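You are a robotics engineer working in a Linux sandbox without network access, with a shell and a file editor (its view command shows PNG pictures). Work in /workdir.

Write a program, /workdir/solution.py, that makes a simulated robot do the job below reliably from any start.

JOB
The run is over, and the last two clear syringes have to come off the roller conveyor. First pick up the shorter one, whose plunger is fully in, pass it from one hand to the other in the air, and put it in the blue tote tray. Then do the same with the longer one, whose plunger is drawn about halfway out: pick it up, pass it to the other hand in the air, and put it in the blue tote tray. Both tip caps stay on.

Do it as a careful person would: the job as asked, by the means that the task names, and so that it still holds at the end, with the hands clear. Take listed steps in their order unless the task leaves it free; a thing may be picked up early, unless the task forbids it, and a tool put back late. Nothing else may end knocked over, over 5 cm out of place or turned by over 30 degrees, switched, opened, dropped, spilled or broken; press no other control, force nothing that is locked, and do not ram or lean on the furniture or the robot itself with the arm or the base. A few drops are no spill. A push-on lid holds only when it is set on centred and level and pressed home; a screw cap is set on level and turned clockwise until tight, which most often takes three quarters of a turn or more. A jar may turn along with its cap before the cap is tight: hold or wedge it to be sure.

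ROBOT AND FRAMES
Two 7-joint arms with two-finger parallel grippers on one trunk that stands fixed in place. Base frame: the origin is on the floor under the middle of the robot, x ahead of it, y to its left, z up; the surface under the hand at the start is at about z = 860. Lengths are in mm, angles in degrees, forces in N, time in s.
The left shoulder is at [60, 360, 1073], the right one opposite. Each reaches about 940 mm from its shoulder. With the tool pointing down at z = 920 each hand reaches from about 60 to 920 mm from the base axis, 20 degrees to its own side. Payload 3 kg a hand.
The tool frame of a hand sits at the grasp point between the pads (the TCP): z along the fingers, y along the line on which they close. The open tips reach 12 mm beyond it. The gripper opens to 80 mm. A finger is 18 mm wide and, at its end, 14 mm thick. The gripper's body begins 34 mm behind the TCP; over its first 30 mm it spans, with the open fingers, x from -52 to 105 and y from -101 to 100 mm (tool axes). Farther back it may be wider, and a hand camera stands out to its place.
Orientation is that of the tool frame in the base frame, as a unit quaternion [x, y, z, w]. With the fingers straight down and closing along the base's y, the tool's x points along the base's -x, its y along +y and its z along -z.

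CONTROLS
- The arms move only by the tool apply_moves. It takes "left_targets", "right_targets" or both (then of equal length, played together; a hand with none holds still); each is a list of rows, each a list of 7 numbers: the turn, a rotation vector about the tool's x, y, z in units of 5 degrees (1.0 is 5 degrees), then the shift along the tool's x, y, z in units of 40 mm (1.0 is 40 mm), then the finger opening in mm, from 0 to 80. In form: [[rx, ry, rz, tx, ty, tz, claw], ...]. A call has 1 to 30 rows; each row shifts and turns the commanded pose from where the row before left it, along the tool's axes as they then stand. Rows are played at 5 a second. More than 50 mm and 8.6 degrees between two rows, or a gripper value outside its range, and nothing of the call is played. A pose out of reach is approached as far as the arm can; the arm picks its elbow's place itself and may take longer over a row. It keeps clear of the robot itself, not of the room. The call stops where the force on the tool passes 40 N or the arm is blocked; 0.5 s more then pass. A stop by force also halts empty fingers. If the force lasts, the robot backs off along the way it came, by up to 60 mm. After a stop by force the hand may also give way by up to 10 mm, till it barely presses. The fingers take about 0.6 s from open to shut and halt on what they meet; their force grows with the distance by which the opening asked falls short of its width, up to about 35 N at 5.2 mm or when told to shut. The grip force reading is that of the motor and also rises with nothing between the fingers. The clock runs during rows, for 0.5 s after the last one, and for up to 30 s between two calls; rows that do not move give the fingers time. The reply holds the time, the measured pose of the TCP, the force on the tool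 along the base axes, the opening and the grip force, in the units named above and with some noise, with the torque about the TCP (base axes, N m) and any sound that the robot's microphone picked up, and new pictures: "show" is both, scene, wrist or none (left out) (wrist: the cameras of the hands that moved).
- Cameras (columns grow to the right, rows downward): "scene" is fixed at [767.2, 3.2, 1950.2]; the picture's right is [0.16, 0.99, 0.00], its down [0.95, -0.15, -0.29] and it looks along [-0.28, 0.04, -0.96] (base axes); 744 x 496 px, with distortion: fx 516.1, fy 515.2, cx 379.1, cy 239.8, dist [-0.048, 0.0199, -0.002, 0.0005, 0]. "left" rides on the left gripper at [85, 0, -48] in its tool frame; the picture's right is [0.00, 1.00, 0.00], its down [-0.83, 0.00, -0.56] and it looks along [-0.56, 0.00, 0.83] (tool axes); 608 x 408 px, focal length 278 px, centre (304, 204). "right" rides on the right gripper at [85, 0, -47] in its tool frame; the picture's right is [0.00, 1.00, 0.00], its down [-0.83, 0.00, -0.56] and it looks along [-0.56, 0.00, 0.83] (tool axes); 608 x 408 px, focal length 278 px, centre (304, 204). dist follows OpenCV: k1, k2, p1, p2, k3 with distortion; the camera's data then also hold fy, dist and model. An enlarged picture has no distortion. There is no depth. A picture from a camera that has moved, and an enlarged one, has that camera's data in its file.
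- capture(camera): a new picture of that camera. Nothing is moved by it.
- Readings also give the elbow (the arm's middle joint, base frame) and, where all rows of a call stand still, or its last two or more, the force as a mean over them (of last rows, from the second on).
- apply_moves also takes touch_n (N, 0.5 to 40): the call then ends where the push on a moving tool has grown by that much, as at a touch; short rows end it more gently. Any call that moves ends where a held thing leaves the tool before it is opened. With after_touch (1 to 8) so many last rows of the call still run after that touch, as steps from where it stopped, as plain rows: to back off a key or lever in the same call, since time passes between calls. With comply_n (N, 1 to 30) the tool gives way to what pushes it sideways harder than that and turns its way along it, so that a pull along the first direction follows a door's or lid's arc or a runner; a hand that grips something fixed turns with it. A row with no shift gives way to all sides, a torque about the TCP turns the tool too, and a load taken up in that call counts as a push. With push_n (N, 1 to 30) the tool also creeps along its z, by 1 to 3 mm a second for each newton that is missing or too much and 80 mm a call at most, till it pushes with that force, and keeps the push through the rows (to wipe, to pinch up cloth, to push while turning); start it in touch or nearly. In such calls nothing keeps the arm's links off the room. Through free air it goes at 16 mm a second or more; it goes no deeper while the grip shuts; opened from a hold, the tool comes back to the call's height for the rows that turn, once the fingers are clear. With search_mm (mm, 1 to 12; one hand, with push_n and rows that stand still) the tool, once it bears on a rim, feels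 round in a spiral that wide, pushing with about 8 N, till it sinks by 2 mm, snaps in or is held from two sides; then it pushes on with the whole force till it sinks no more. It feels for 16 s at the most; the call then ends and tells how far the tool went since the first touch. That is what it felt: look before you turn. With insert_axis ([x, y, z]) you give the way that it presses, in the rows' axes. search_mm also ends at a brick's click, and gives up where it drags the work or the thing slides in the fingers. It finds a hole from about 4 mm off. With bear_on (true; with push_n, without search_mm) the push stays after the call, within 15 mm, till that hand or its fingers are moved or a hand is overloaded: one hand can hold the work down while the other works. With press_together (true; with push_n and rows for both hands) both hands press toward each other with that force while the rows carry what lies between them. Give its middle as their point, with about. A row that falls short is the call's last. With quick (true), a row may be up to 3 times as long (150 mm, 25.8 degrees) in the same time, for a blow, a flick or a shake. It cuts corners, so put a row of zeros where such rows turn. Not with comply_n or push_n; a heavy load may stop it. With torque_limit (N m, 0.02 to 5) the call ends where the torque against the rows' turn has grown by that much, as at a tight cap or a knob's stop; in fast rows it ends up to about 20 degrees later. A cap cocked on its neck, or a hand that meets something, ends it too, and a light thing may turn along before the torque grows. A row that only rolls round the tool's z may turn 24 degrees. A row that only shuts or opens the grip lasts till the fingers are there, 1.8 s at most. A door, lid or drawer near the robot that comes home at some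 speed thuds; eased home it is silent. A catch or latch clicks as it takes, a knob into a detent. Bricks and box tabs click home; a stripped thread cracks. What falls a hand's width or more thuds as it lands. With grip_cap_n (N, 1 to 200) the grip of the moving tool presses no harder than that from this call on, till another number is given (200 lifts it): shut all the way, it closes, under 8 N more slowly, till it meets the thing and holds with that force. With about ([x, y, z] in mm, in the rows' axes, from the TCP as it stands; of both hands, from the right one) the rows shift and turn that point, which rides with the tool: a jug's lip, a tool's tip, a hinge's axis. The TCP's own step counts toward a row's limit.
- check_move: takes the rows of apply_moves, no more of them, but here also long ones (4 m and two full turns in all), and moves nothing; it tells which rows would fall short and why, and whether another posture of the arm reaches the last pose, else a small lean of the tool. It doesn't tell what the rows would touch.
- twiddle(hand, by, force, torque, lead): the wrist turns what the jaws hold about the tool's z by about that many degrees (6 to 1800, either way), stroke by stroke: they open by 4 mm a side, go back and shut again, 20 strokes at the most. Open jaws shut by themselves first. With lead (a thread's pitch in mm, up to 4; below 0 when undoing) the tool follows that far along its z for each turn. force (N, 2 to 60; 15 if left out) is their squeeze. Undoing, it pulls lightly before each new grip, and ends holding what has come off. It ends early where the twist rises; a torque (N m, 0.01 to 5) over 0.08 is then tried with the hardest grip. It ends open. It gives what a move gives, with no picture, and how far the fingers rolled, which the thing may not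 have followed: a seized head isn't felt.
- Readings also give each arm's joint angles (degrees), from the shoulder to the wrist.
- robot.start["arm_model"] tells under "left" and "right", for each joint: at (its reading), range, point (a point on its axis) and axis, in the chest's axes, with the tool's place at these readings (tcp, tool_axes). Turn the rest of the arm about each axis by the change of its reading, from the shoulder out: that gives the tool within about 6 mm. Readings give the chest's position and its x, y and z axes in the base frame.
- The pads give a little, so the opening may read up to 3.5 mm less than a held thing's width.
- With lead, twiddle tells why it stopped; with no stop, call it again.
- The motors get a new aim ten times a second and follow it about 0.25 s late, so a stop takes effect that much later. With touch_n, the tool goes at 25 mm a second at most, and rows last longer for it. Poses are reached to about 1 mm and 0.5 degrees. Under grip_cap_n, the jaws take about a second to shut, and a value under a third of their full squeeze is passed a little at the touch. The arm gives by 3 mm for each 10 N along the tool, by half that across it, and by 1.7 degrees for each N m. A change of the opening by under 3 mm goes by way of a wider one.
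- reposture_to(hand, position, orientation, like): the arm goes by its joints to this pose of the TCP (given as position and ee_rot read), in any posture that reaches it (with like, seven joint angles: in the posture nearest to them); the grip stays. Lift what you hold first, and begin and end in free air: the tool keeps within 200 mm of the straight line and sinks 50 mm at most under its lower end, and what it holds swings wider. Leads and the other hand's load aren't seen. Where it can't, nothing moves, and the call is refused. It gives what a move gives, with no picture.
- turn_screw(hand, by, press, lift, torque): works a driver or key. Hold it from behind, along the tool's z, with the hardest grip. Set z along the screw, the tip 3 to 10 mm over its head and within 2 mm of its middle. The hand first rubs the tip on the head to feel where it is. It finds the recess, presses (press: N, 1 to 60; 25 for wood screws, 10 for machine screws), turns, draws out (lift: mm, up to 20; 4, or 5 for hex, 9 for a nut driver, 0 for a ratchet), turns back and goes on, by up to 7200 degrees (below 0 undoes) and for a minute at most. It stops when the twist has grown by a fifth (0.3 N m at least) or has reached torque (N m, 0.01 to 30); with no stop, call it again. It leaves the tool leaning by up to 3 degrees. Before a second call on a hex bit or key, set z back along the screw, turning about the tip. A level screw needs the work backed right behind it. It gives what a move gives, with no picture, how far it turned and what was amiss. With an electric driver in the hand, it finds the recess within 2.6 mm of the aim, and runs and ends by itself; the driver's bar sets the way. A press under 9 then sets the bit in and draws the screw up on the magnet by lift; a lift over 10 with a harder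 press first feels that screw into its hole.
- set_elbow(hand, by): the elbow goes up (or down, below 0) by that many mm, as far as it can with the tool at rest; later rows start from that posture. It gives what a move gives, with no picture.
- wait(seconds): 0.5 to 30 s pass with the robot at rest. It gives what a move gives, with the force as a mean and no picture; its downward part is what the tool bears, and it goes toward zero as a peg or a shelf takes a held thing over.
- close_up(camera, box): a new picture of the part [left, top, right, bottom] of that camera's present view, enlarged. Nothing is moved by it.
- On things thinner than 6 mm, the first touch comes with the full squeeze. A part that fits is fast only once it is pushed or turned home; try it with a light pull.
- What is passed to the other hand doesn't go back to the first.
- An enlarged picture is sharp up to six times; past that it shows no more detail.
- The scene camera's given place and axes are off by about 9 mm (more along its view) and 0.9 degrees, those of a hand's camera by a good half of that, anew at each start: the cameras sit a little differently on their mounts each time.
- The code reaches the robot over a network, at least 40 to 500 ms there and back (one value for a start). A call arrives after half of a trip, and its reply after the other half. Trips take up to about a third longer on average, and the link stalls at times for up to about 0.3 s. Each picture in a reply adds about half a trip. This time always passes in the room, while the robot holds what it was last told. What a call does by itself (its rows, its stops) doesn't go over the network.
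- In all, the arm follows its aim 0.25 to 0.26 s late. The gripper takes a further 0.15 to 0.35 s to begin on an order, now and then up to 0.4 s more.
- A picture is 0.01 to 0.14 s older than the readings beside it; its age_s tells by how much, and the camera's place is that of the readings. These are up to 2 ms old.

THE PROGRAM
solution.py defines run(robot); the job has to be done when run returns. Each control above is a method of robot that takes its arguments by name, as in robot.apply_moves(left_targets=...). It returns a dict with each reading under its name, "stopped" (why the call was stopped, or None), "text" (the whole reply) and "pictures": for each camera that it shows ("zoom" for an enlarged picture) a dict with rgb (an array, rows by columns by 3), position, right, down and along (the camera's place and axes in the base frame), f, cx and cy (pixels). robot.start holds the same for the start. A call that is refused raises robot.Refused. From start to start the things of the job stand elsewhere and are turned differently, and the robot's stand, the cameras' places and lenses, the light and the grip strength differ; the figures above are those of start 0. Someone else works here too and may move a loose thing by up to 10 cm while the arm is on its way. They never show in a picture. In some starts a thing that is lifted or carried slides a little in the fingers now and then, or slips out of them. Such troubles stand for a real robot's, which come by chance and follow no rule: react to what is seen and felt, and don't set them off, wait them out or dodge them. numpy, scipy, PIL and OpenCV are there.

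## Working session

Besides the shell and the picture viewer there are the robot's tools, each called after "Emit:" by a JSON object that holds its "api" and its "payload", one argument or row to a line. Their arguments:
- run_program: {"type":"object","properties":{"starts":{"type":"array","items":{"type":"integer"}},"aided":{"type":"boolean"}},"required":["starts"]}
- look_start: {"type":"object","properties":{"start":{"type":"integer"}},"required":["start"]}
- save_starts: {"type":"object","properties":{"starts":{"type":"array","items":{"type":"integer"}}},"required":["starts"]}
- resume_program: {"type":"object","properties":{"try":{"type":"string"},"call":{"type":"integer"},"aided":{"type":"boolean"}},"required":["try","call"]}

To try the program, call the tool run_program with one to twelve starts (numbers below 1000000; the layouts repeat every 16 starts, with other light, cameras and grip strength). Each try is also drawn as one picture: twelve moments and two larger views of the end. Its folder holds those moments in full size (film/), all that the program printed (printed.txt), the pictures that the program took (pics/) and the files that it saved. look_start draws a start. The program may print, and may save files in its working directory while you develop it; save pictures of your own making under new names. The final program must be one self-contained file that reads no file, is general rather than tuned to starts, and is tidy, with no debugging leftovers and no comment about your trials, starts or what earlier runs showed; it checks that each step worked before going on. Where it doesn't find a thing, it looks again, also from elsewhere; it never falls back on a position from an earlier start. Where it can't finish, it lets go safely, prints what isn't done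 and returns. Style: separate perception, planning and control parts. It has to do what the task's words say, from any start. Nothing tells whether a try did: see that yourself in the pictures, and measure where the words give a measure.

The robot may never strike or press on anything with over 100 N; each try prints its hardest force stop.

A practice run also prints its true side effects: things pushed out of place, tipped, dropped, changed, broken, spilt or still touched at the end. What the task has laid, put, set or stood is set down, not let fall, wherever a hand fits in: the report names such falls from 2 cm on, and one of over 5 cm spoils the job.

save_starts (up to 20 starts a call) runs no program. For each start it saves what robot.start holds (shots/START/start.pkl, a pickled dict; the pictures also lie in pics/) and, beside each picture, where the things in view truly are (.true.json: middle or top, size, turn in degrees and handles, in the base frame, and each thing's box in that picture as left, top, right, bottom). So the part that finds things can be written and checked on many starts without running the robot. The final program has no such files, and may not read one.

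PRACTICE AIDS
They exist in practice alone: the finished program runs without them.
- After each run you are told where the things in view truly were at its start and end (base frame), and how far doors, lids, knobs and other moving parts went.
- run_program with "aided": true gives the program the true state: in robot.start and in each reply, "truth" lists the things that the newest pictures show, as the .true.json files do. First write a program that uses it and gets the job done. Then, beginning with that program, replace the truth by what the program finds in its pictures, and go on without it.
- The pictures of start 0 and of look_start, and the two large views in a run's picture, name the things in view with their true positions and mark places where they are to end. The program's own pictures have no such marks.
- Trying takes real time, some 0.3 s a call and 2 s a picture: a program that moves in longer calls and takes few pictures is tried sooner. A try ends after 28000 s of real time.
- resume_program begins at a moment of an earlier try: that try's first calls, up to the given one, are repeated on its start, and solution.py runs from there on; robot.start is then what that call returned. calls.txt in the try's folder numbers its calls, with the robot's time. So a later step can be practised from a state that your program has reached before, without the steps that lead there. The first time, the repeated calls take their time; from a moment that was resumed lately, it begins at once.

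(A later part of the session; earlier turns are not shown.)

Emit:
{"api": "run_program", "payload": {
  "starts": [1,2,3,4,5,6,7,8],
  "aided": true
}}

```text
start 1: the program ran to its end; ended at 78 s after 38 calls; force stops 0; side effects: none; picture: runs/006_start1/film.png
truly, at the start (base frame, mm): syringe middle [664.0, -351.0, 890.0], turned 45.0 degrees; blue tote tray middle [363.0, 136.0, 883.0], turned -60.0 degrees; syringe middle [553.0, -465.0, 890.0], turned -135.0 degrees; conveyor emergency stop middle [716.0, 161.0, 951.0], slid to 0.0 (shut 0.0, open 8.0); kitchen scale tare button middle [662.0, 414.0, 879.0], slid to -0.0 (shut 0.0, open 2.0); kitchen scale middle [640.0, 315.0, 869.0], turned 135.0 degrees; speed dial middle [773.0, 122.0, 933.0], turned to 50.0 degrees (shut 0.0, open 100.0); batch card middle [575.0, 104.0, 860.0], turned 139.0 degrees; tip cap middle [617.0, -305.0, 891.0], turned 45.0 degrees; line main switch middle [781.0, 226.0, 932.0], turned to 90.0 degrees (shut 0.0, open 90.0); counter zero button middle [822.0, 194.0, 929.0], slid to -0.0 (shut 0.0, open 4.0); jog button middle [851.0, 164.0, 929.0], slid to -0.0 (shut 0.0, open 4.0); conveyor stop button middle [881.0, 134.0, 929.0], slid to -0.0 (shut 0.0, open 4.0); conveyor start button middle [911.0, 105.0, 929.0], slid to -0.0 (shut 0.0, open 4.0)
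truly, at the end (base frame, mm): syringe middle [355.0, 175.0, 875.0], turned -59.0 degrees; blue tote tray middle [363.0, 136.0, 883.0], turned -60.0 degrees; syringe middle [366.0, 107.0, 875.0], turned 119.0 degrees; roller chain middle [535.0, -470.0, 879.0], slid to -0.0 (shut -4.0, open 36.0); syringe plunger middle [373.0, 186.0, 876.0], slid to 0.0 (shut 0.0, open 66.0); kitchen scale middle [640.0, 315.0, 869.0], turned 135.0 degrees; syringe plunger middle [413.0, 136.0, 877.0], slid to 35.0 (shut 0.0, open 66.0); kitchen scale tare button middle [662.0, 414.0, 879.0], slid to -0.0 (shut 0.0, open 2.0); tip cap middle [298.0, 142.0, 872.0], turned -59.0 degrees; conveyor emergency stop middle [716.0, 161.0, 951.0], slid to 0.0 (shut 0.0, open 8.0); batch card middle [575.0, 104.0, 860.0], turned 139.0 degrees; line main switch middle [781.0, 226.0, 932.0], turned to 90.0 degrees (shut 0.0, open 90.0); tip cap middle [310.0, 72.0, 872.0], turned 119.0 degrees; speed dial middle [773.0, 122.0, 933.0], turned to 50.0 degrees (shut 0.0, open 100.0)
truly, parts that move: conveyor emergency stop slides from 0 (shut) to 8 (open) mm: 0 at the start, 0 to 0 on the way, 0 at the end; kitchen scale tare button slides from 0 (shut) to 2 (open) mm: -0 at the start, -0 to -0 on the way, -0 at the end; speed dial turns from 0 (shut) to 100 (open) degrees: 50 at the start, 50 to 50 on the way, 50 at the end; line main switch turns from 0 (shut) to 90 (open) degrees: 90 at the start, 90 to 90 on the way, 90 at the end; counter zero button slides from 0 (shut) to 4 (open) mm: -0 at the start, -0 to -0 on the way, -0 at the end; jog button slides from 0 (shut) to 4 (open) mm: -0 at the start, -0 to -0 on the way, -0 at the end; conveyor stop button slides from 0 (shut) to 4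 (open) mm: -0 at the start, -0 to -0 on the way, -0 at the end; conveyor start button slides from 0 (shut) to 4 (open) mm: -0 at the start, -0 to -0 on the way, -0 at the end
.0] -59.0 93
      in right [22.94  0.03 11.33] -89.0 90
left err [ 2.3  0.5 -0.5] [-0.16 -0.08  0.24] None [24.3, -14.2, -14.8, 152.2, 95.1, 80.7, -49.4] gap 44.9 0.0 [0.1, -0.7, -1.0] t 56.4
      at [355.0, 175.0, 875.0] -59.0 93
      in right [23.04  0.03 11.43] -89.0 90
grip left 0 16.7 None [-0.4, -0.2, 0.5] [-0.1, 1.0, -1.1]
      at [355.0, 175.0, 875.0] -59.0 93
      in left [-3.69 -0.2   3.71] -89.0 90
grip right 45 44.8 None [-0.6, 0.2, -0.1] [0.9, -0.1, -0.2]
      at [355.0, 175.0, 875.0] -59.0 93
      in left [-3.69 -0.4   3.71] -89.0 90
right err [ 0.8 -0.3 -0.4] [0.16 0.16 0.  ] None [14.4, -3.7, 8.9, 141.0, 107.7, 74.8, -49.6] gap 44.8 0.0 [-0.4, 0.3, -0.2] t 61.7
      at [355.0, 175.0, 875.0] -59.0 93
      in left [-3.79 -0.5   3.81] -89.0 90
right err [-0.2 -0.7 -2.1] [-0.34 -0.11  0.23] None [-11.4, -22.0, 13.1, 129.6, 5.6, 71.8, -0.7] gap 44.8 0.0 [-0.4, -0.3, 0.5] t 65.3
left err [-0.41  1.41  1.2 ] [ 0.06 -0.22 -0.38] None [3.1, -26.4, 36.7, 148.9, 18.9, 54.3, 56.0] gap 16.7 41.2 [0.7, 0.6, -0.2] t 68.8
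      at [355.0, 175.0, 875.0] -59.0 93
      in left [-3.7   0.61  3.21] 120.0 90
left err [-0.01 -1.59 -2.5 ] [0.05 0.25 0.34] None [-2.2, -7.8, 44.6, 155.0, 10.9, 31.0, 62.4] gap 16.7 41.2 [-0.5, 0.7, -0.1] t 70.3
      in left [-28.04  74.34  24.31] -59.0 93
      in left [-3.75 -0.51  3.48] 120.0 90
left err [-0.31 -0.49  8.9 ] [-0.06  0.22  0.2 ] stopped in row 7 (left hand): the force on the tool changed by as much as was asked; the commanded pose now lies on the row's line, as far along as the tool got [-3.8, -3.7, 45.3, 155.5, 6.1, 27.3, 65.8] gap 16.7 41.0 [-1.0, -0.8, 0.7] t 72.5
      in left [-27.85  73.14   5.87] -59.0 93
      in left [-3.59  0.6   3.89] 120.0 90
      TEXT ["stopped in row 7 (left hand): the force on the tool changed by as much as was asked; the commanded pose now lies on the row's line, as far along as the tool got"]
[367.2, 97.7, 880.9]
grip left 35 34.9 None [0.2, 0.6, -0.2] [0.1, 0.3, -0.2]
      in left [-27.75  72.16   6.07] -59.0 93
      in left [-3.5   7.68  6.09] 119.0 92
left err [0.19 1.51 1.3 ] [-0.05 -0.25 -0.27] None [2.8, -24.1, 37.8, 150.3, 18.5, 50.7, 56.3] gap 34.9 0.1 [0.8, 0.7, -0.2] t 75.5
      at [355.0, 175.0, 875.0] -59.0 93
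      at [366.0, 107.0, 875.0] 119.0 92
left err [ 1.1 -4.4 -0.6] [ 0.    0.34 -0.11] None [-3.5, -30.2, 4.6, 136.7, 2.4, 73.7, 0.0] gap 34.9 0.0 [0.5, -0.1, -0.5] t 77.9
      at [355.0, 175.0, 875.0] -59.0 93
      at [366.0, 107.0, 875.0] 119.0 92

start 2: the program ran to its end; ended at 78 s after 38 calls; force stops 0; side effects: none; picture: runs/006_start2/film.png
truly, at the start (base frame, mm): syringe middle [699.0, -387.0, 890.0], turned 45.0 degrees; blue tote tray middle [496.0, 27.0, 882.0], turned -162.0 degrees; syringe middle [588.0, -500.0, 890.0], turned -135.0 degrees; tip cap middle [653.0, -340.0, 891.0], turned 45.0 degrees; syringe plunger middle [714.0, -402.0, 890.0], slid to -0.0 (shut 0.0, open 66.0); tip cap middle [541.0, -453.0, 890.0], turned -135.0 degrees; roller chain middle [571.0, -505.0, 879.0], slid to -0.0 (shut -4.0, open 36.0); syringe plunger middle [628.0, -540.0, 890.0], slid to 35.0 (shut 0.0, open 66.0); conveyor emergency stop middle [751.0, 126.0, 951.0], slid to 0.0 (shut 0.0, open 8.0); kitchen scale middle [675.0, 279.0, 869.0], turned 135.0 degrees; batch card middle [728.0, -49.0, 860.0], turned 139.0 degrees; kitchen scale tare button middle [697.0, 379.0, 879.0], slid to -0.0 (shut 0.0, open 2.0); line main switch middle [816.0, 191.0, 932.0], turned to 90.0 degrees (shut 0.0, open 90.0); speed dial middle [808.0, 87.0, 933.0], turned to 50.0 degrees (shut 0.0, open 100.0); counter zero button middle [857.0, 158.0, 929.0], slid to -0.0 (shut 0.0, open 4.0); syringe tray middle [940.0, -438.0, 870.0], turned 132.0 degrees
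truly, at the end (base frame, mm): syringe middle [533.0, 28.0, 875.0], turned -161.0 degrees; blue tote tray middle [496.0, 27.0, 882.0], turned -162.0 degrees; syringe middle [463.0, 22.0, 875.0], turned 17.0 degrees; roller chain middle [571.0, -505.0, 879.0], slid to -0.0 (shut -4.0, open 36.0); kitchen scale middle [675.0, 279.0, 869.0], turned 135.0 degrees; kitchen scale tare button middle [697.0, 379.0, 879.0], slid to -0.0 (shut 0.0, open 2.0); tip cap middle [442.0, 84.0, 872.0], turned 17.0 degrees; tip cap middle [512.0, 91.0, 872.0], turned -161.0 degrees; syringe plunger middle [480.0, -32.0, 878.0], slid to 35.0 (shut 0.0, open 66.0); conveyor emergency stop middle [751.0, 126.0, 951.0], slid to 0.0 (shut 0.0, open 8.0); syringe plunger middle [539.0, 8.0, 876.0], slid to -0.0 (shut 0.0, open 66.0)
truly, parts that move: syringe plunger slides from 0 (shut) to 66 (open) mm: -0 at the start, -0 to 35 on the way, -0 at the end; roller chain slides from -4 (shut) to 36 (open) mm: -0 at the start, -0 to -0 on the way, -0 at the end; conveyor emergency stop slides from 0 (shut) to 8 (open) mm: 0 at the start, 0 to 0 on the way, 0 at the end; kitchen scale tare button slides from 0 (shut) to 2 (open) mm: -0 at the start, -0 to -0 on the way, -0 at the end; line main switch turns from 0 (shut) to 90 (open) degrees: 90 at the start, 90 to 90 on the way, 90 at the end; speed dial turns from 0 (shut) to 100 (open) degrees: 50 at the start, 50 to 50 on the way, 50 at the end; counter zero button slides from 0 (shut) to 4 (open) mm: -0 at the start, -0 to -0 on the way, -0 at the end; jog button slides from 0 (shut) to 4 (open) mm: -0 at the start, -0 to -0 on the way, -0 at the end
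ght [22.8  -0.23 13.  ] -91.0 90
left err [ 0.4 -1.1  0. ] [ 0.16 -0.08  0.08] None [50.0, -4.2, -30.7, 141.1, 103.4, 75.6, -49.6] gap 44.8 0.0 [-0.4, 0.4, 0.2] t 56.1
      at [533.0, 28.0, 875.0] -161.0 93
      in right [22.9  -0.23 13.1 ] -91.0 90
grip left 0 16.5 None [0.0, -0.6, 3.5] [0.4, 0.7, -2.8]
      at [533.0, 28.0, 875.0] -161.0 93
      in left [-10.59  -0.06   2.13] -90.0 90
grip right 45 44.9 None [0.4, 0.1, 0.2] [0.3, 1.2, 0.2]
      at [533.0, 28.0, 875.0] -161.0 93
      in left [-10.39  -0.59   2.03] -90.0 90
right err [ 0.1  0.3 -0.6] [ 0.16 -0.16  0.  ] None [-3.9, -0.6, 15.4, 137.6, 98.6, 82.1, -47.6] gap 44.9 0.0 [-0.1, 0.2, -0.4] t 60.9
      at [533.0, 28.0, 875.0] -161.0 93
      in left [-10.39   0.41   2.03] -90.0 90
right err [ 0.6 -0.6  0.2] [-0.11  0.11  0.11] None [-25.0, -23.5, 24.9, 128.8, 10.2, 73.1, -4.9] gap 44.9 0.1 [0.1, -0.7, 0.4] t 64.3
left err [ 0.02 -0.35 -0.5 ] [ 0.13  0.19 -0.14] None [54.6, -1.5, -14.9, 128.7, -0.5, 53.0, -31.9] gap 16.5 39.5 [0.7, -0.1, -0.2] t 68.2
      at [533.0, 28.0, 875.0] -161.0 93
      in left [-10.51  -0.38   1.47] 18.0 90
left err [0.62 0.35 0.3 ] [-0.11 -0.35 -0.14] None [59.4, 10.5, -19.6, 134.0, 6.1, 36.0, -36.8] gap 16.5 39.7 [-1.3, -0.7, 0.2] t 69.6
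      in left [-25.63  69.68  27.59] -161.0 93
      in left [-11.28  -0.23   2.37] 18.0 90
left err [-0.88  0.05  6.3 ] [-0.19  0.13  0.02] stopped in row 8 (left hand): the force on the tool changed by as much as was asked; the commanded pose now lies on the row's line, as far along as the tool got [58.9, 13.5, -18.6, 134.3, 7.4, 33.0, -37.5] gap 16.5 40.2 [0.8, -0.8, 0.3] t 71.9
      in left [-25.78  71.32   3.47] -161.0 93
      in left [-11.16   0.37   1.27] 18.0 91
      TEXT ["stopped in row 8 (left hand): the force on the tool changed by as much as was asked; the commanded pose now lies on the row's line, as far along as the tool got"]
[457.2, 30.5, 878.3]
grip left 35 35.1 None [-0.1, 0.5, 0.0] [-0.5, -0.1, 0.0]
      in left [-25.42  71.34   3.7 ] -161.0 93
      in left [-10.02   2.79   3.4 ] 17.0 92
left err [0.22 0.45 0.9 ] [ 0.16  0.03 -0.14] None [58.6, -0.1, -19.1, 130.2, 0.1, 49.9, -32.4] gap 35.1 0.1 [0.2, -0.4, 0.2] t 75.0
      at [533.0, 28.0, 875.0] -161.0 93
      at [463.0, 22.0, 875.0] 17.0 92
left err [ 1.1 -0.7  0.1] [ 0.11  0.23 -0.34] None [32.3, -33.8, -25.3, 136.3, -14.0, 75.5, 14.8] gap 35.1 0.1 [-0.2, -0.1, 0.4] t 78.0
      at [533.0, 28.0, 875.0] -161.0 93
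      at [463.0, 22.0, 875.0] 17.0 92

start 3: the program ran to its end; ended at 85 s after 38 calls; force stops 0; side effects: none; picture: runs/006_start3/film.png
truly, at the start (base frame, mm): syringe middle [699.0, -387.0, 890.0], turned 45.0 degrees; blue tote tray middle [520.0, -18.0, 883.0], turned -38.0 degrees; syringe middle [588.0, -500.0, 890.0], turned -135.0 degrees; tip cap middle [653.0, -340.0, 891.0], turned 45.0 degrees; conveyor emergency stop middle [751.0, 126.0, 951.0], slid to 0.0 (shut 0.0, open 8.0); kitchen scale middle [675.0, 279.0, 869.0], turned 135.0 degrees; tip cap middle [541.0, -453.0, 890.0], turned -135.0 degrees; syringe plunger middle [714.0, -402.0, 890.0], slid to -0.0 (shut 0.0, open 66.0); line main switch middle [816.0, 191.0, 932.0], turned to 90.0 degrees (shut 0.0, open 90.0); speed dial middle [808.0, 87.0, 933.0], turned to 50.0 degrees (shut 0.0, open 100.0); kitchen scale tare button middle [697.0, 379.0, 879.0], slid to -0.0 (shut 0.0, open 2.0); roller chain middle [571.0, -505.0, 879.0], slid to -0.0 (shut -4.0, open 36.0); counter zero button middle [857.0, 158.0, 929.0], slid to -0.0 (shut 0.0, open 4.0); batch card middle [711.0, 11.0, 860.0], turned 139.0 degrees; syringe plunger middle [628.0, -540.0, 890.0], slid to 35.0 (shut 0.0, open 66.0); jog button middle [887.0, 129.0, 929.0], slid to -0.0 (shut 0.0, open 4.0)
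truly, at the end (base frame, mm): syringe middle [498.0, 14.0, 875.0], turned -37.0 degrees; blue tote tray middle [520.0, -18.0, 883.0], turned -38.0 degrees; syringe middle [540.0, -41.0, 875.0], turned 142.0 degrees; roller chain middle [571.0, -505.0, 879.0], slid to -0.0 (shut -4.0, open 36.0); kitchen scale middle [675.0, 279.0, 869.0], turned 135.0 degrees; tip cap middle [501.0, -94.0, 872.0], turned 142.0 degrees; kitchen scale tare button middle [697.0, 379.0, 879.0], slid to -0.0 (shut 0.0, open 2.0); tip cap middle [457.0, -38.0, 872.0], turned -37.0 degrees; conveyor emergency stop middle [751.0, 126.0, 951.0], slid to 0.0 (shut 0.0, open 8.0); syringe plunger middle [510.0, 31.0, 876.0], slid to 0.0 (shut 0.0, open 66.0); syringe plunger middle [574.0, 4.0, 878.0], slid to 35.0 (shut 0.0, open 66.0)
truly, parts that move: conveyor emergency stop slides from 0 (shut) to 8 (open) mm: 0 at the start, 0 to 0 on the way, 0 at the end; syringe plunger slides from 0 (shut) to 66 (open) mm: -0 at the start, -0 to 35 on the way, 35 at the end; line main switch turns from 0 (shut) to 90 (open) degrees: 90 at the start, 90 to 90 on the way, 90 at the end; speed dial turns from 0 (shut) to 100 (open) degrees: 50 at the start, 50 to 50 on the way, 50 at the end; kitchen scale tare button slides from 0 (shut) to 2 (open) mm: -0 at the start, -0 to -0 on the way, -0 at the end; roller chain slides from -4 (shut) to 36 (open) mm: -0 at the start, -0 to -0 on the way, -0 at the end; counter zero button slides from 0 (shut) to 4 (open) mm: -0 at the start, -0 to -0 on the way, -0 at the end; jog button slides from 0 (shut) to 4 (open) mm: -0 at the start, -0 to -0 on the way, -0 at the end
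 875.0] -37.0 93
      in right [23.82 -0.47 11.77] -88.0 90
left err [ 1.2 -1.9 -0.5] [-0.16  0.   -0.32] None [45.8, 2.6, -22.2, 133.7, 108.0, 74.3, -48.0] gap 45.4 0.1 [-0.8, 0.5, -0.1] t 61.0
      at [498.0, 14.0, 875.0] -37.0 93
      in right [23.72 -0.47 11.67] -88.0 90
grip left 0 16.8 None [0.4, 0.0, -0.3] [0.0, 0.1, 2.8]
      at [498.0, 14.0, 875.0] -37.0 93
      in left [-10.    -0.28   2.21] -90.0 90
grip right 45 45.0 None [0.5, -0.2, 0.4] [-1.1, 0.4, 0.4]
      at [498.0, 14.0, 875.0] -37.0 93
      in left [-9.9   0.15  2.21] -90.0 90
right err [ 0.2  0.4 -1. ] [ 0.16 -0.24 -0.08] None [-10.4, 2.1, 15.4, 134.5, 93.3, 85.9, -46.8] gap 45.0 0.0 [0.1, 0.7, -0.8] t 66.3
      at [498.0, 14.0, 875.0] -37.0 93
      in left [-9.9   0.15  2.31] -90.0 90
right err [ 1.1 -1.3  0.4] [-0.34 -0.11 -0.23] None [-27.3, -24.0, 26.7, 128.9, 11.4, 73.0, -6.1] gap 45.0 0.1 [0.3, -0.5, -0.2] t 69.9
left err [-0.05  1.27 -0.7 ] [ 0.05 -0.1   0.05] None [61.8, 18.2, -23.4, 104.2, 8.2, 59.1, 87.2] gap 17.2 22.7 [0.2, 0.5, 0.5] t 73.7
      at [498.0, 14.0, 875.0] -37.0 93
      in left [-9.89  0.51  2.32] 142.0 90
left err [0.65 0.37 1.2 ] [ 0.26 -0.    0.2 ] None [59.3, 27.3, -20.1, 108.8, 12.7, 45.8, 84.3] gap 17.2 22.5 [-0.1, 0.5, 0.9] t 75.2
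      in left [-25.72  72.54  27.88] -37.0 93
      in left [-10.     0.24   2.2 ] 142.0 90
left err [0.05 0.27 7.5 ] [ 0.05  0.15 -0.36] stopped in row 8 (left hand): the force on the tool changed by as much as was asked; the commanded pose now lies on the row's line, as far along as the tool got [58.7, 29.7, -19.3, 109.0, 13.8, 43.5, 84.2] gap 16.9 23.4 [-0.1, 0.2, -0.3] t 77.6
      in left [-26.89  71.75   4.36] -37.0 93
      in left [-9.84  0.51  2.47] 142.0 91
      TEXT ["stopped in row 8 (left hand): the force on the tool changed by as much as was asked; the commanded pose now lies on the row's line, as far along as the tool got"]
[538.4, -51.1, 879.5]
grip left 35 35.2 None [-0.2, 0.7, 0.3] [0.2, -0.7, 0.4]
      in left [-26.96  71.82   4.45] -37.0 93
      in left [-9.06  4.97  4.58] 142.0 93
left err [-1.25 -2.73  0.3 ] [0.   0.   0.05] None [60.2, 19.5, -21.2, 105.0, 8.3, 57.0, 87.5] gap 35.2 0.1 [-0.4, 0.1, -0.3] t 81.0
      at [498.0, 14.0, 875.0] -37.0 93
      at [540.0, -41.0, 875.0] 142.0 93
left err [ 0.2  3.3 -1.4] [0.11 0.23 0.23] None [45.3, -38.7, -35.6, 136.1, -21.7, 78.0, 20.7] gap 35.2 0.0 [0.6, 0.1, 0.5] t 84.4
      at [498.0, 14.0, 875.0] -37.0 93
      at [540.0, -41.0, 875.0] 142.0 93

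start 4: the program ran to its end; ended at 96 s after 38 calls; force stops 1, the hardest at 40 N; side effects: none; picture: runs/006_start4/film.png
truly, at the start (base frame, mm): syringe middle [699.0, -316.0, 890.0], turned 45.0 degrees; blue tote tray middle [354.0, 233.0, 882.0], turned -24.0 degrees; syringe middle [588.0, -429.0, 890.0], turned -135.0 degrees; batch card middle [574.0, 175.0, 860.0], turned 139.0 degrees; conveyor emergency stop middle [751.0, 197.0, 951.0], slid to 0.0 (shut 0.0, open 8.0); kitchen scale tare button middle [697.0, 450.0, 879.0], slid to -0.0 (shut 0.0, open 2.0); speed dial middle [808.0, 158.0, 933.0], turned to 50.0 degrees (shut 0.0, open 100.0); tip cap middle [653.0, -269.0, 891.0], turned 45.0 degrees
truly, at the end (base frame, mm): syringe middle [329.0, 261.0, 875.0], turned -23.0 degrees; blue tote tray middle [354.0, 234.0, 882.0], turned -24.0 degrees; syringe middle [380.0, 217.0, 875.0], turned 155.0 degrees; syringe plunger middle [402.0, 268.0, 878.0], slid to 35.0 (shut 0.0, open 66.0); roller chain middle [571.0, -434.0, 879.0], slid to -0.0 (shut -4.0, open 36.0); syringe plunger middle [337.0, 280.0, 876.0], slid to 0.0 (shut 0.0, open 66.0); tip cap middle [302.0, 200.0, 872.0], turned -23.0 degrees; tip cap middle [354.0, 156.0, 872.0], turned 155.0 degrees; kitchen scale middle [675.0, 350.0, 869.0], turned 135.0 degrees; batch card middle [574.0, 175.0, 860.0], turned 139.0 degrees; kitchen scale tare button middle [697.0, 450.0, 879.0], slid to -0.0 (shut 0.0, open 2.0); conveyor emergency stop middle [751.0, 197.0, 951.0], slid to 0.0 (shut 0.0, open 8.0); line main switch middle [816.0, 262.0, 932.0], turned to 90.0 degrees (shut 0.0, open 90.0)
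truly, parts that move: conveyor emergency stop slides from 0 (shut) to 8 (open) mm: 0 at the start, 0 to 0 on the way, 0 at the end; kitchen scale tare button slides from 0 (shut) to 2 (open) mm: -0 at the start, -0 to -0 on the way, -0 at the end; speed dial turns from 0 (shut) to 100 (open) degrees: 50 at the start, 50 to 50 on the way, 50 at the end; syringe plunger slides from 0 (shut) to 66 (open) mm: -0 at the start, -0 to 35 on the way, 0 at the end; roller chain slides from -4 (shut) to 36 (open) mm: -0 at the start, -0 to -0 on the way, -0 at the end; syringe box lid turns from 0 (shut) to 125 (open) degrees: 110.2 at the start, 110.2 to 110.2 on the way, 110.2 at the end; line main switch turns from 0 (shut) to 90 (open) degrees: 90 at the start, 90 to 90 on the way, 90 at the end; counter zero button slides from 0 (shut) to 4 (open) mm: -0 at the start, -0 to -0 on the way, -0 at the end
44.5 None [0.7, -0.7, -0.4] [0.5, 0.2, -0.1]
      at [329.0, 261.0, 875.0] -23.0 93
      in left [-11.29   0.29   5.42] -91.0 90
      TEXT ['stops so far: 1, the hardest at 40 N']
right err [-0.8  1.4  0.2] [ 0.    0.08 -0.08] None [11.3, -3.9, 12.3, 141.2, 108.3, 74.9, -49.6] gap 44.5 0.0 [-0.1, 0.8, 0.8] t 76.0
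      at [329.0, 261.0, 875.0] -23.0 93
      in left [-11.19   0.28   5.52] -91.0 90
      TEXT ['stops so far: 1, the hardest at 40 N']
right err [-1.   0.1 -2.1] [0.   0.   0.34] None [-13.9, -22.3, 15.6, 129.6, 6.2, 72.1, -1.0] gap 44.5 0.0 [-0.3, -0.8, 0.1] t 79.9
left err [ 0.23 -0.26 -0.2 ] [-0.16  0.03  0.24] None [-17.0, -40.3, 42.4, 155.6, 30.2, 60.2, 67.6] gap 17.0 38.8 [-0.5, 0.2, 0.0] t 84.0
      at [329.0, 261.0, 875.0] -23.0 93
      in left [-11.32  -0.3    5.79] 156.0 90
      TEXT ['stops so far: 1, the hardest at 40 N']
left err [-0.17 -0.76  1.1 ] [ 0.32  0.35 -0.33] None [-23.0, -22.6, 55.9, 162.4, 33.8, 35.3, 68.4] gap 17.0 39.4 [0.2, 0.8, 0.9] t 86.0
      in left [-31.75  69.35  27.52] -23.0 93
      in left [-11.56   0.39   6.03] 156.0 90
      TEXT ['stops so far: 1, the hardest at 40 N']
left err [-0.77 -0.56 10.6 ] [ 0.06 -0.1   0.24] stopped in row 7 (left hand): the force on the tool changed by as much as was asked; the commanded pose now lies on the row's line, as far along as the tool got [-26.4, -17.4, 59.5, 162.9, 31.1, 29.8, 70.1] gap 17.0 39.4 [-0.3, -0.4, 0.8] t 88.6
      in left [-30.94  68.89   7.58] -23.0 93
      in left [-11.58  -0.15   5.62] 156.0 91
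      TEXT ['stops so far: 1, the hardest at 40 N', "stopped in row 7 (left hand): the force on the tool changed by as much as was asked; the commanded pose now lies on the row's line, as far along as the tool got"]
[379.1, 204.5, 882.6]
grip left 35 35.2 None [0.3, -0.1, -0.8] [0.5, 0.0, 0.4]
      in left [-30.9   68.98   7.68] -23.0 93
      in left [-11.71   4.41   7.71] 155.0 92
      TEXT ['stops so far: 1, the hardest at 40 N']
left err [0.73 0.54 1.8 ] [ 0.16 -0.03 -0.33] None [-17.3, -38.5, 44.2, 157.2, 31.2, 56.6, 67.9] gap 35.2 0.1 [0.3, -0.1, 0.8] t 92.7
      at [329.0, 261.0, 875.0] -23.0 93
      at [380.0, 217.0, 875.0] 155.0 92
      TEXT ['stops so far: 1, the hardest at 40 N']
left err [ 2.1  0.4 -2.9] [0.11 0.23 0.34] None [-16.0, -31.1, 14.5, 136.9, 7.8, 73.7, -6.2] gap 35.2 0.1 [-0.3, -0.3, 0.8] t 95.8
      at [329.0, 261.0, 875.0] -23.0 93
      at [380.0, 217.0, 875.0] 155.0 92
      TEXT ['stops so far: 1, the hardest at 40 N']

start 5: the program ran to its end; ended at 71 s after 38 calls; force stops 0; side effects: none; picture: runs/006_start5/film.png
truly, at the start (base frame, mm): syringe middle [664.0, -281.0, 890.0], turned 45.0 degrees; blue tote tray middle [404.0, 181.0, 882.0], turned -99.0 degrees; syringe middle [553.0, -394.0, 890.0], turned -135.0 degrees; conveyor emergency stop middle [716.0, 232.0, 951.0], slid to 0.0 (shut 0.0, open 8.0); batch card middle [675.0, 117.0, 860.0], turned 139.0 degrees; tip cap middle [617.0, -234.0, 891.0], turned 45.0 degrees; kitchen scale middle [640.0, 385.0, 869.0], turned 135.0 degrees; speed dial middle [773.0, 193.0, 933.0], turned to 50.0 degrees (shut 0.0, open 100.0); kitchen scale tare button middle [662.0, 485.0, 879.0], slid to -0.0 (shut 0.0, open 2.0)
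truly, at the end (base frame, mm): syringe middle [420.0, 215.0, 875.0], turned -98.0 degrees; blue tote tray middle [405.0, 181.0, 882.0], turned -99.0 degrees; syringe middle [392.0, 152.0, 875.0], turned 80.0 degrees; roller chain middle [535.0, -399.0, 879.0], slid to -0.0 (shut -4.0, open 36.0); syringe plunger middle [440.0, 212.0, 876.0], slid to 0.0 (shut 0.0, open 66.0); tip cap middle [354.0, 226.0, 872.0], turned -98.0 degrees; kitchen scale middle [640.0, 385.0, 869.0], turned 135.0 degrees; syringe plunger middle [447.0, 145.0, 878.0], slid to 35.0 (shut 0.0, open 66.0); conveyor emergency stop middle [716.0, 232.0, 951.0], slid to 0.0 (shut 0.0, open 8.0); tip cap middle [326.0, 162.0, 872.0], turned 80.0 degrees; kitchen scale tare button middle [662.0, 485.0, 879.0], slid to -0.0 (shut 0.0, open 2.0); line main switch middle [781.0, 297.0, 932.0], turned to 90.0 degrees (shut 0.0, open 90.0); speed dial middle [773.0, 193.0, 933.0], turned to 50.0 degrees (shut 0.0, open 100.0); batch card middle [675.0, 117.0, 860.0], turned 139.0 degrees; counter zero button middle [822.0, 264.0, 929.0], slid to -0.0 (shut 0.0, open 4.0)
truly, parts that move: conveyor emergency stop slides from 0 (shut) to 8 (open) mm: 0 at the start, 0 to 0 on the way, 0 at the end; speed dial turns from 0 (shut) to 100 (open) degrees: 50 at the start, 50 to 50 on the way, 50 at the end; kitchen scale tare button slides from 0 (shut) to 2 (open) mm: -0 at the start, -0 to -0 on the way, -0 at the end; syringe plunger slides from 0 (shut) to 66 (open) mm: -0 at the start, -0 to 35 on the way, 35 at the end; roller chain slides from -4 (shut) to 36 (open) mm: -0 at the start, -0 to -0 on the way, -0 at the end; syringe box lid turns from 0 (shut) to 125 (open) degrees: 110.2 at the start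, 110.2 to 110.2 on the way, 110.2 at the end; line main switch turns from 0 (shut) to 90 (open) degrees: 90 at the start, 90 to 90 on the way, 90 at the end; counter zero button slides from 0 (shut) to 4 (open) mm: -0 at the start, -0 to -0 on the way, -0 at the end
215.0, 875.0] -98.0 93
      in right [23.03 -0.3  11.63] -91.0 90
left err [ 1.6  1.7 -1. ] [0.   0.08 0.24] None [32.6, -14.8, -22.9, 152.3, 94.0, 78.9, -49.7] gap 45.4 0.0 [-0.7, 0.6, 0.8] t 51.4
      at [419.0, 215.0, 875.0] -98.0 93
      in right [22.94  0.6  11.53] -91.0 90
grip left 0 17.0 None [-1.5, 0.0, 3.3] [0.6, -0.1, -3.5]
      at [419.0, 215.0, 875.0] -98.0 93
      in left [-6.97 -0.16  7.53] -89.0 90
grip right 45 44.7 None [0.0, 0.1, 0.4] [0.5, 0.5, -0.2]
      at [419.0, 215.0, 875.0] -98.0 93
      in left [-6.78 -0.18  7.62] -90.0 90
right err [-0.1 -0.6 -0.1] [-0.08  0.    0.16] None [15.5, -3.9, 7.9, 141.3, 108.0, 74.9, -49.7] gap 44.7 0.0 [-0.3, 0.0, 0.4] t 55.9
      at [419.0, 215.0, 875.0] -98.0 93
      in left [-6.88 -0.18  7.52] -90.0 90
right err [-1.2  2.4  1. ] [-0.23  0.    0.11] None [-8.2, -21.9, 10.8, 129.3, 4.4, 72.3, 0.6] gap 44.7 0.0 [0.3, 0.0, -0.1] t 59.1
left err [ 0.29  0.42 -0.3 ] [-0.11  0.12 -0.05] None [13.8, -25.7, 19.2, 152.1, 10.2, 52.8, 16.0] gap 17.0 42.7 [0.7, -0.1, 1.1] t 62.4
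      at [419.0, 215.0, 875.0] -98.0 93
      in left [-7.12 -0.11  7.68] 81.0 90
left err [-1.01  0.42 -0.5 ] [ 0.21 -0.25 -0.05] None [12.0, -9.7, 22.5, 158.6, 7.5, 30.3, 18.7] gap 17.0 42.4 [-0.1, 0.3, -0.4] t 63.6
      in left [-25.51  70.74  26.35] -98.0 93
      in left [-7.37 -0.02  7.53] 81.0 90
left err [ 0.39 -0.68 12.4 ] [ 0.22 -0.13 -0.05] stopped in row 7 (left hand): the force on the tool changed by as much as was asked; the commanded pose now lies on the row's line, as far along as the tool got [11.3, -6.1, 22.9, 158.6, 5.7, 27.0, 20.1] gap 17.0 42.9 [0.0, 0.5, 0.2] t 65.6
      in left [-25.04  71.7    9.18] -98.0 93
      in left [-6.97  0.01  7.42] 81.0 92
      TEXT ["stopped in row 7 (left hand): the force on the tool changed by as much as was asked; the commanded pose now lies on the row's line, as far along as the tool got"]
[384.1, 148.1, 884.4]
grip left 35 34.7 None [0.0, -0.9, -0.2] [0.4, -0.2, -0.7]
      in left [-24.94  71.69   9.28] -98.0 93
      in left [-7.08  5.1   9.5 ] 80.0 92
left err [ 0.29 -0.98  0.9 ] [-0.23  0.02 -0.05] None [13.7, -23.6, 20.0, 153.4, 10.1, 49.5, 16.6] gap 34.7 0.2 [-0.2, -0.1, 0.1] t 68.4
      at [420.0, 215.0, 875.0] -98.0 93
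      at [392.0, 152.0, 875.0] 80.0 92
left err [ 0.6  1.4 -0.9] [0.34 0.23 0.34] None [0.4, -30.3, 0.6, 136.9, 0.6, 73.6, 0.5] gap 34.7 0.0 [1.0, -0.1, -0.3] t 70.5
      at [420.0, 215.0, 875.0] -98.0 93
      at [392.0, 152.0, 875.0] 80.0 92

start 6: the program ran to its end; ended at 77 s after 39 calls; force stops 1, the hardest at 40 N; side effects: none; picture: runs/006_start6/film.png
truly, at the start (base frame, mm): syringe middle [321.0, -668.0, 890.0], turned 0.0 degrees; blue tote tray middle [443.0, -262.0, 883.0], turned -119.0 degrees; syringe middle [163.0, -669.0, 890.0], turned -180.0 degrees; tip cap middle [321.0, -602.0, 891.0], turned 0.0 degrees; syringe plunger middle [321.0, -689.0, 890.0], slid to -0.0 (shut 0.0, open 66.0); tip cap middle [162.0, -603.0, 890.0], turned -180.0 degrees; batch card middle [580.0, -263.0, 860.0], turned 94.0 degrees; conveyor emergency stop middle [720.0, -342.0, 951.0], slid to 0.0 (shut 0.0, open 8.0); speed dial middle [733.0, -410.0, 933.0], turned to 50.0 degrees (shut 0.0, open 100.0); roller chain middle [147.0, -660.0, 879.0], slid to -0.0 (shut -4.0, open 36.0)
truly, at the end (base frame, mm): syringe middle [464.0, -226.0, 875.0], turned -115.0 degrees; blue tote tray middle [443.0, -262.0, 883.0], turned -119.0 degrees; syringe middle [425.0, -285.0, 875.0], turned 61.0 degrees; syringe plunger middle [475.0, -311.0, 878.0], slid to 35.0 (shut 0.0, open 66.0); syringe plunger middle [483.0, -235.0, 876.0], slid to 0.0 (shut 0.0, open 66.0); conveyor emergency stop middle [720.0, -342.0, 951.0], slid to 0.0 (shut 0.0, open 8.0); batch card middle [580.0, -263.0, 860.0], turned 94.0 degrees; tip cap middle [367.0, -255.0, 872.0], turned 60.0 degrees; tip cap middle [405.0, -197.0, 872.0], turned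 -115.0 degrees; speed dial middle [733.0, -410.0, 933.0], turned to 50.0 degrees (shut 0.0, open 100.0); line main switch middle [812.0, -342.0, 932.0], turned to 90.0 degrees (shut 0.0, open 90.0); counter zero button middle [818.0, -394.0, 929.0], slid to -0.0 (shut 0.0, open 4.0); jog button middle [818.0, -436.0, 929.0], slid to -0.0 (shut 0.0, open 4.0); conveyor stop button middle [818.0, -478.0, 929.0], slid to -0.0 (shut 0.0, open 4.0); kitchen scale middle [775.0, -180.0, 869.0], turned 90.0 degrees; conveyor start button middle [818.0, -520.0, 929.0], slid to -0.0 (shut 0.0, open 4.0)
truly, parts that move: syringe plunger slides from 0 (shut) to 66 (open) mm: -0 at the start, -0 to 35 on the way, 0 at the end; conveyor emergency stop slides from 0 (shut) to 8 (open) mm: 0 at the start, 0 to 0 on the way, 0 at the end; speed dial turns from 0 (shut) to 100 (open) degrees: 50 at the start, 50 to 50 on the way, 50 at the end; roller chain slides from -4 (shut) to 36 (open) mm: -0 at the start, -0 to -0 on the way, -0 at the end; syringe box lid turns from 0 (shut) to 125 (open) degrees: 110.2 at the start, 110.2 to 110.2 on the way, 110.2 at the end; line main switch turns from 0 (shut) to 90 (open) degrees: 90 at the start, 90 to 90 on the way, 90 at the end; counter zero button slides from 0 (shut) to 4 (open) mm: -0 at the start, -0 to -0 on the way, -0 at the end; jog button slides from 0 (shut) to 4 (open) mm: -0 at the start, -0 to -0 on the way, -0 at the end
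.3, 0.5, -1.0]
      at [464.0, -226.0, 875.0] -115.0 93
      in left [-11.5   -0.5    2.48] -88.0 90
      TEXT ['stops so far: 1, the hardest at 40 N']
right err [-0.3 -1.  -0.4] [ 0.4   0.08 -0.4 ] None [67.4, -40.5, -76.7, 147.5, 56.7, 66.8, -37.9] gap 44.7 0.0 [-0.2, 0.2, 1.2] t 60.8
      at [464.0, -226.0, 875.0] -115.0 93
      in left [-11.5   -0.39   2.38] -88.0 90
      TEXT ['stops so far: 1, the hardest at 40 N']
right err [0.9 0.5 1.2] [-0.34  0.23  0.23] None [32.9, -23.5, -25.1, 128.6, -9.9, 73.2, 12.7] gap 44.7 0.2 [-0.3, -0.1, -0.2] t 64.0
left err [ 2.89 16.54 10.6 ] [10.35 -3.03 -2.76] None [84.6, 32.8, -32.8, 85.8, 28.4, 60.6, 18.0] gap 16.9 42.8 [-0.4, -0.4, 0.4] t 67.2
      at [464.0, -226.0, 875.0] -115.0 93
      in left [-11.36   0.19   2.15] 63.0 93
      TEXT ['stops so far: 1, the hardest at 40 N']
left err [2.19 2.14 0.9 ] [ 0.    0.   -0.04] None [83.5, 48.5, -31.4, 77.5, 26.4, 61.2, 19.2] gap 16.9 42.9 [0.9, -0.6, -0.1] t 68.6
      in left [-15.09  73.73  27.9 ] -115.0 93
      in left [-11.47  -0.28   1.9 ] 61.0 91
      TEXT ['stops so far: 1, the hardest at 40 N']
left err [-0.51 -1.36  7.3 ] [ 0.03  0.11 -0.04] stopped in row 8 (left hand): the force on the tool changed by as much as was asked; the commanded pose now lies on the row's line, as far along as the tool got [83.0, 50.5, -30.2, 77.3, 26.8, 59.3, 19.3] gap 16.9 42.7 [-0.4, -0.4, -0.1] t 70.8
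      in left [-15.76  78.1    4.23] -115.0 93
      in left [-10.97   0.01   2.28] 61.0 91
      TEXT ['stops so far: 1, the hardest at 40 N', "stopped in row 8 (left hand): the force on the tool changed by as much as was asked; the commanded pose now lies on the row's line, as far along as the tool got"]
[412.4, -286.7, 879.3]
grip left 35 35.0 None [0.6, 0.7, 0.3] [-0.4, -0.4, -0.8]
      in left [-15.86  77.92   4.23] -115.0 93
      in left [-10.31   7.42   4.28] 61.0 93
      TEXT ['stops so far: 1, the hardest at 40 N']
left err [ -0.51  -1.16 -77.8 ] [ 0.    0.   -0.18] None [83.2, 47.3, -30.8, 76.7, 25.0, 62.8, 20.2] gap 35.0 0.0 [-0.2, -0.5, -0.6] t 73.4
      in left [-16.04  77.88  44.2 ] -115.0 93
      in left [-10.32   7.39  44.2 ] 61.0 93
      TEXT ['stops so far: 1, the hardest at 40 N']
left err [ 1.9 -2.5 -0.7] [-0.23 -0.11  0.34] None [61.9, -47.3, -45.5, 134.8, -32.0, 83.6, 31.0] gap 35.0 0.0 [0.2, -0.1, -0.7] t 77.4
      at [464.0, -226.0, 875.0] -115.0 93
      at [425.0, -285.0, 875.0] 61.0 93
      TEXT ['stops so far: 1, the hardest at 40 N']

start 7: the program ran to its end; ended at 93 s after 38 calls; force stops 0; side effects: none; picture: runs/006_start7/film.png
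truly, at the start (base frame, mm): syringe middle [664.0, -281.0, 890.0], turned 45.0 degrees; blue tote tray middle [529.0, 78.0, 883.0], turned 39.0 degrees; syringe middle [553.0, -394.0, 890.0], turned -135.0 degrees; conveyor emergency stop middle [716.0, 232.0, 951.0], slid to 0.0 (shut 0.0, open 8.0); kitchen scale middle [640.0, 385.0, 869.0], turned 135.0 degrees; kitchen scale tare button middle [662.0, 485.0, 879.0], slid to -0.0 (shut 0.0, open 2.0); line main switch middle [781.0, 297.0, 932.0], turned to 90.0 degrees (shut 0.0, open 90.0); tip cap middle [617.0, -234.0, 891.0], turned 45.0 degrees; batch card middle [576.0, 174.0, 860.0], turned 139.0 degrees; speed dial middle [773.0, 193.0, 933.0], turned to 50.0 degrees (shut 0.0, open 100.0); counter zero button middle [822.0, 264.0, 929.0], slid to -0.0 (shut 0.0, open 4.0); tip cap middle [506.0, -347.0, 890.0], turned -135.0 degrees; syringe plunger middle [679.0, -296.0, 890.0], slid to -0.0 (shut 0.0, open 66.0); jog button middle [851.0, 235.0, 929.0], slid to -0.0 (shut 0.0, open 4.0); roller chain middle [535.0, -399.0, 879.0], slid to -0.0 (shut -4.0, open 36.0); conveyor stop button middle [881.0, 205.0, 929.0], slid to -0.0 (shut 0.0, open 4.0)
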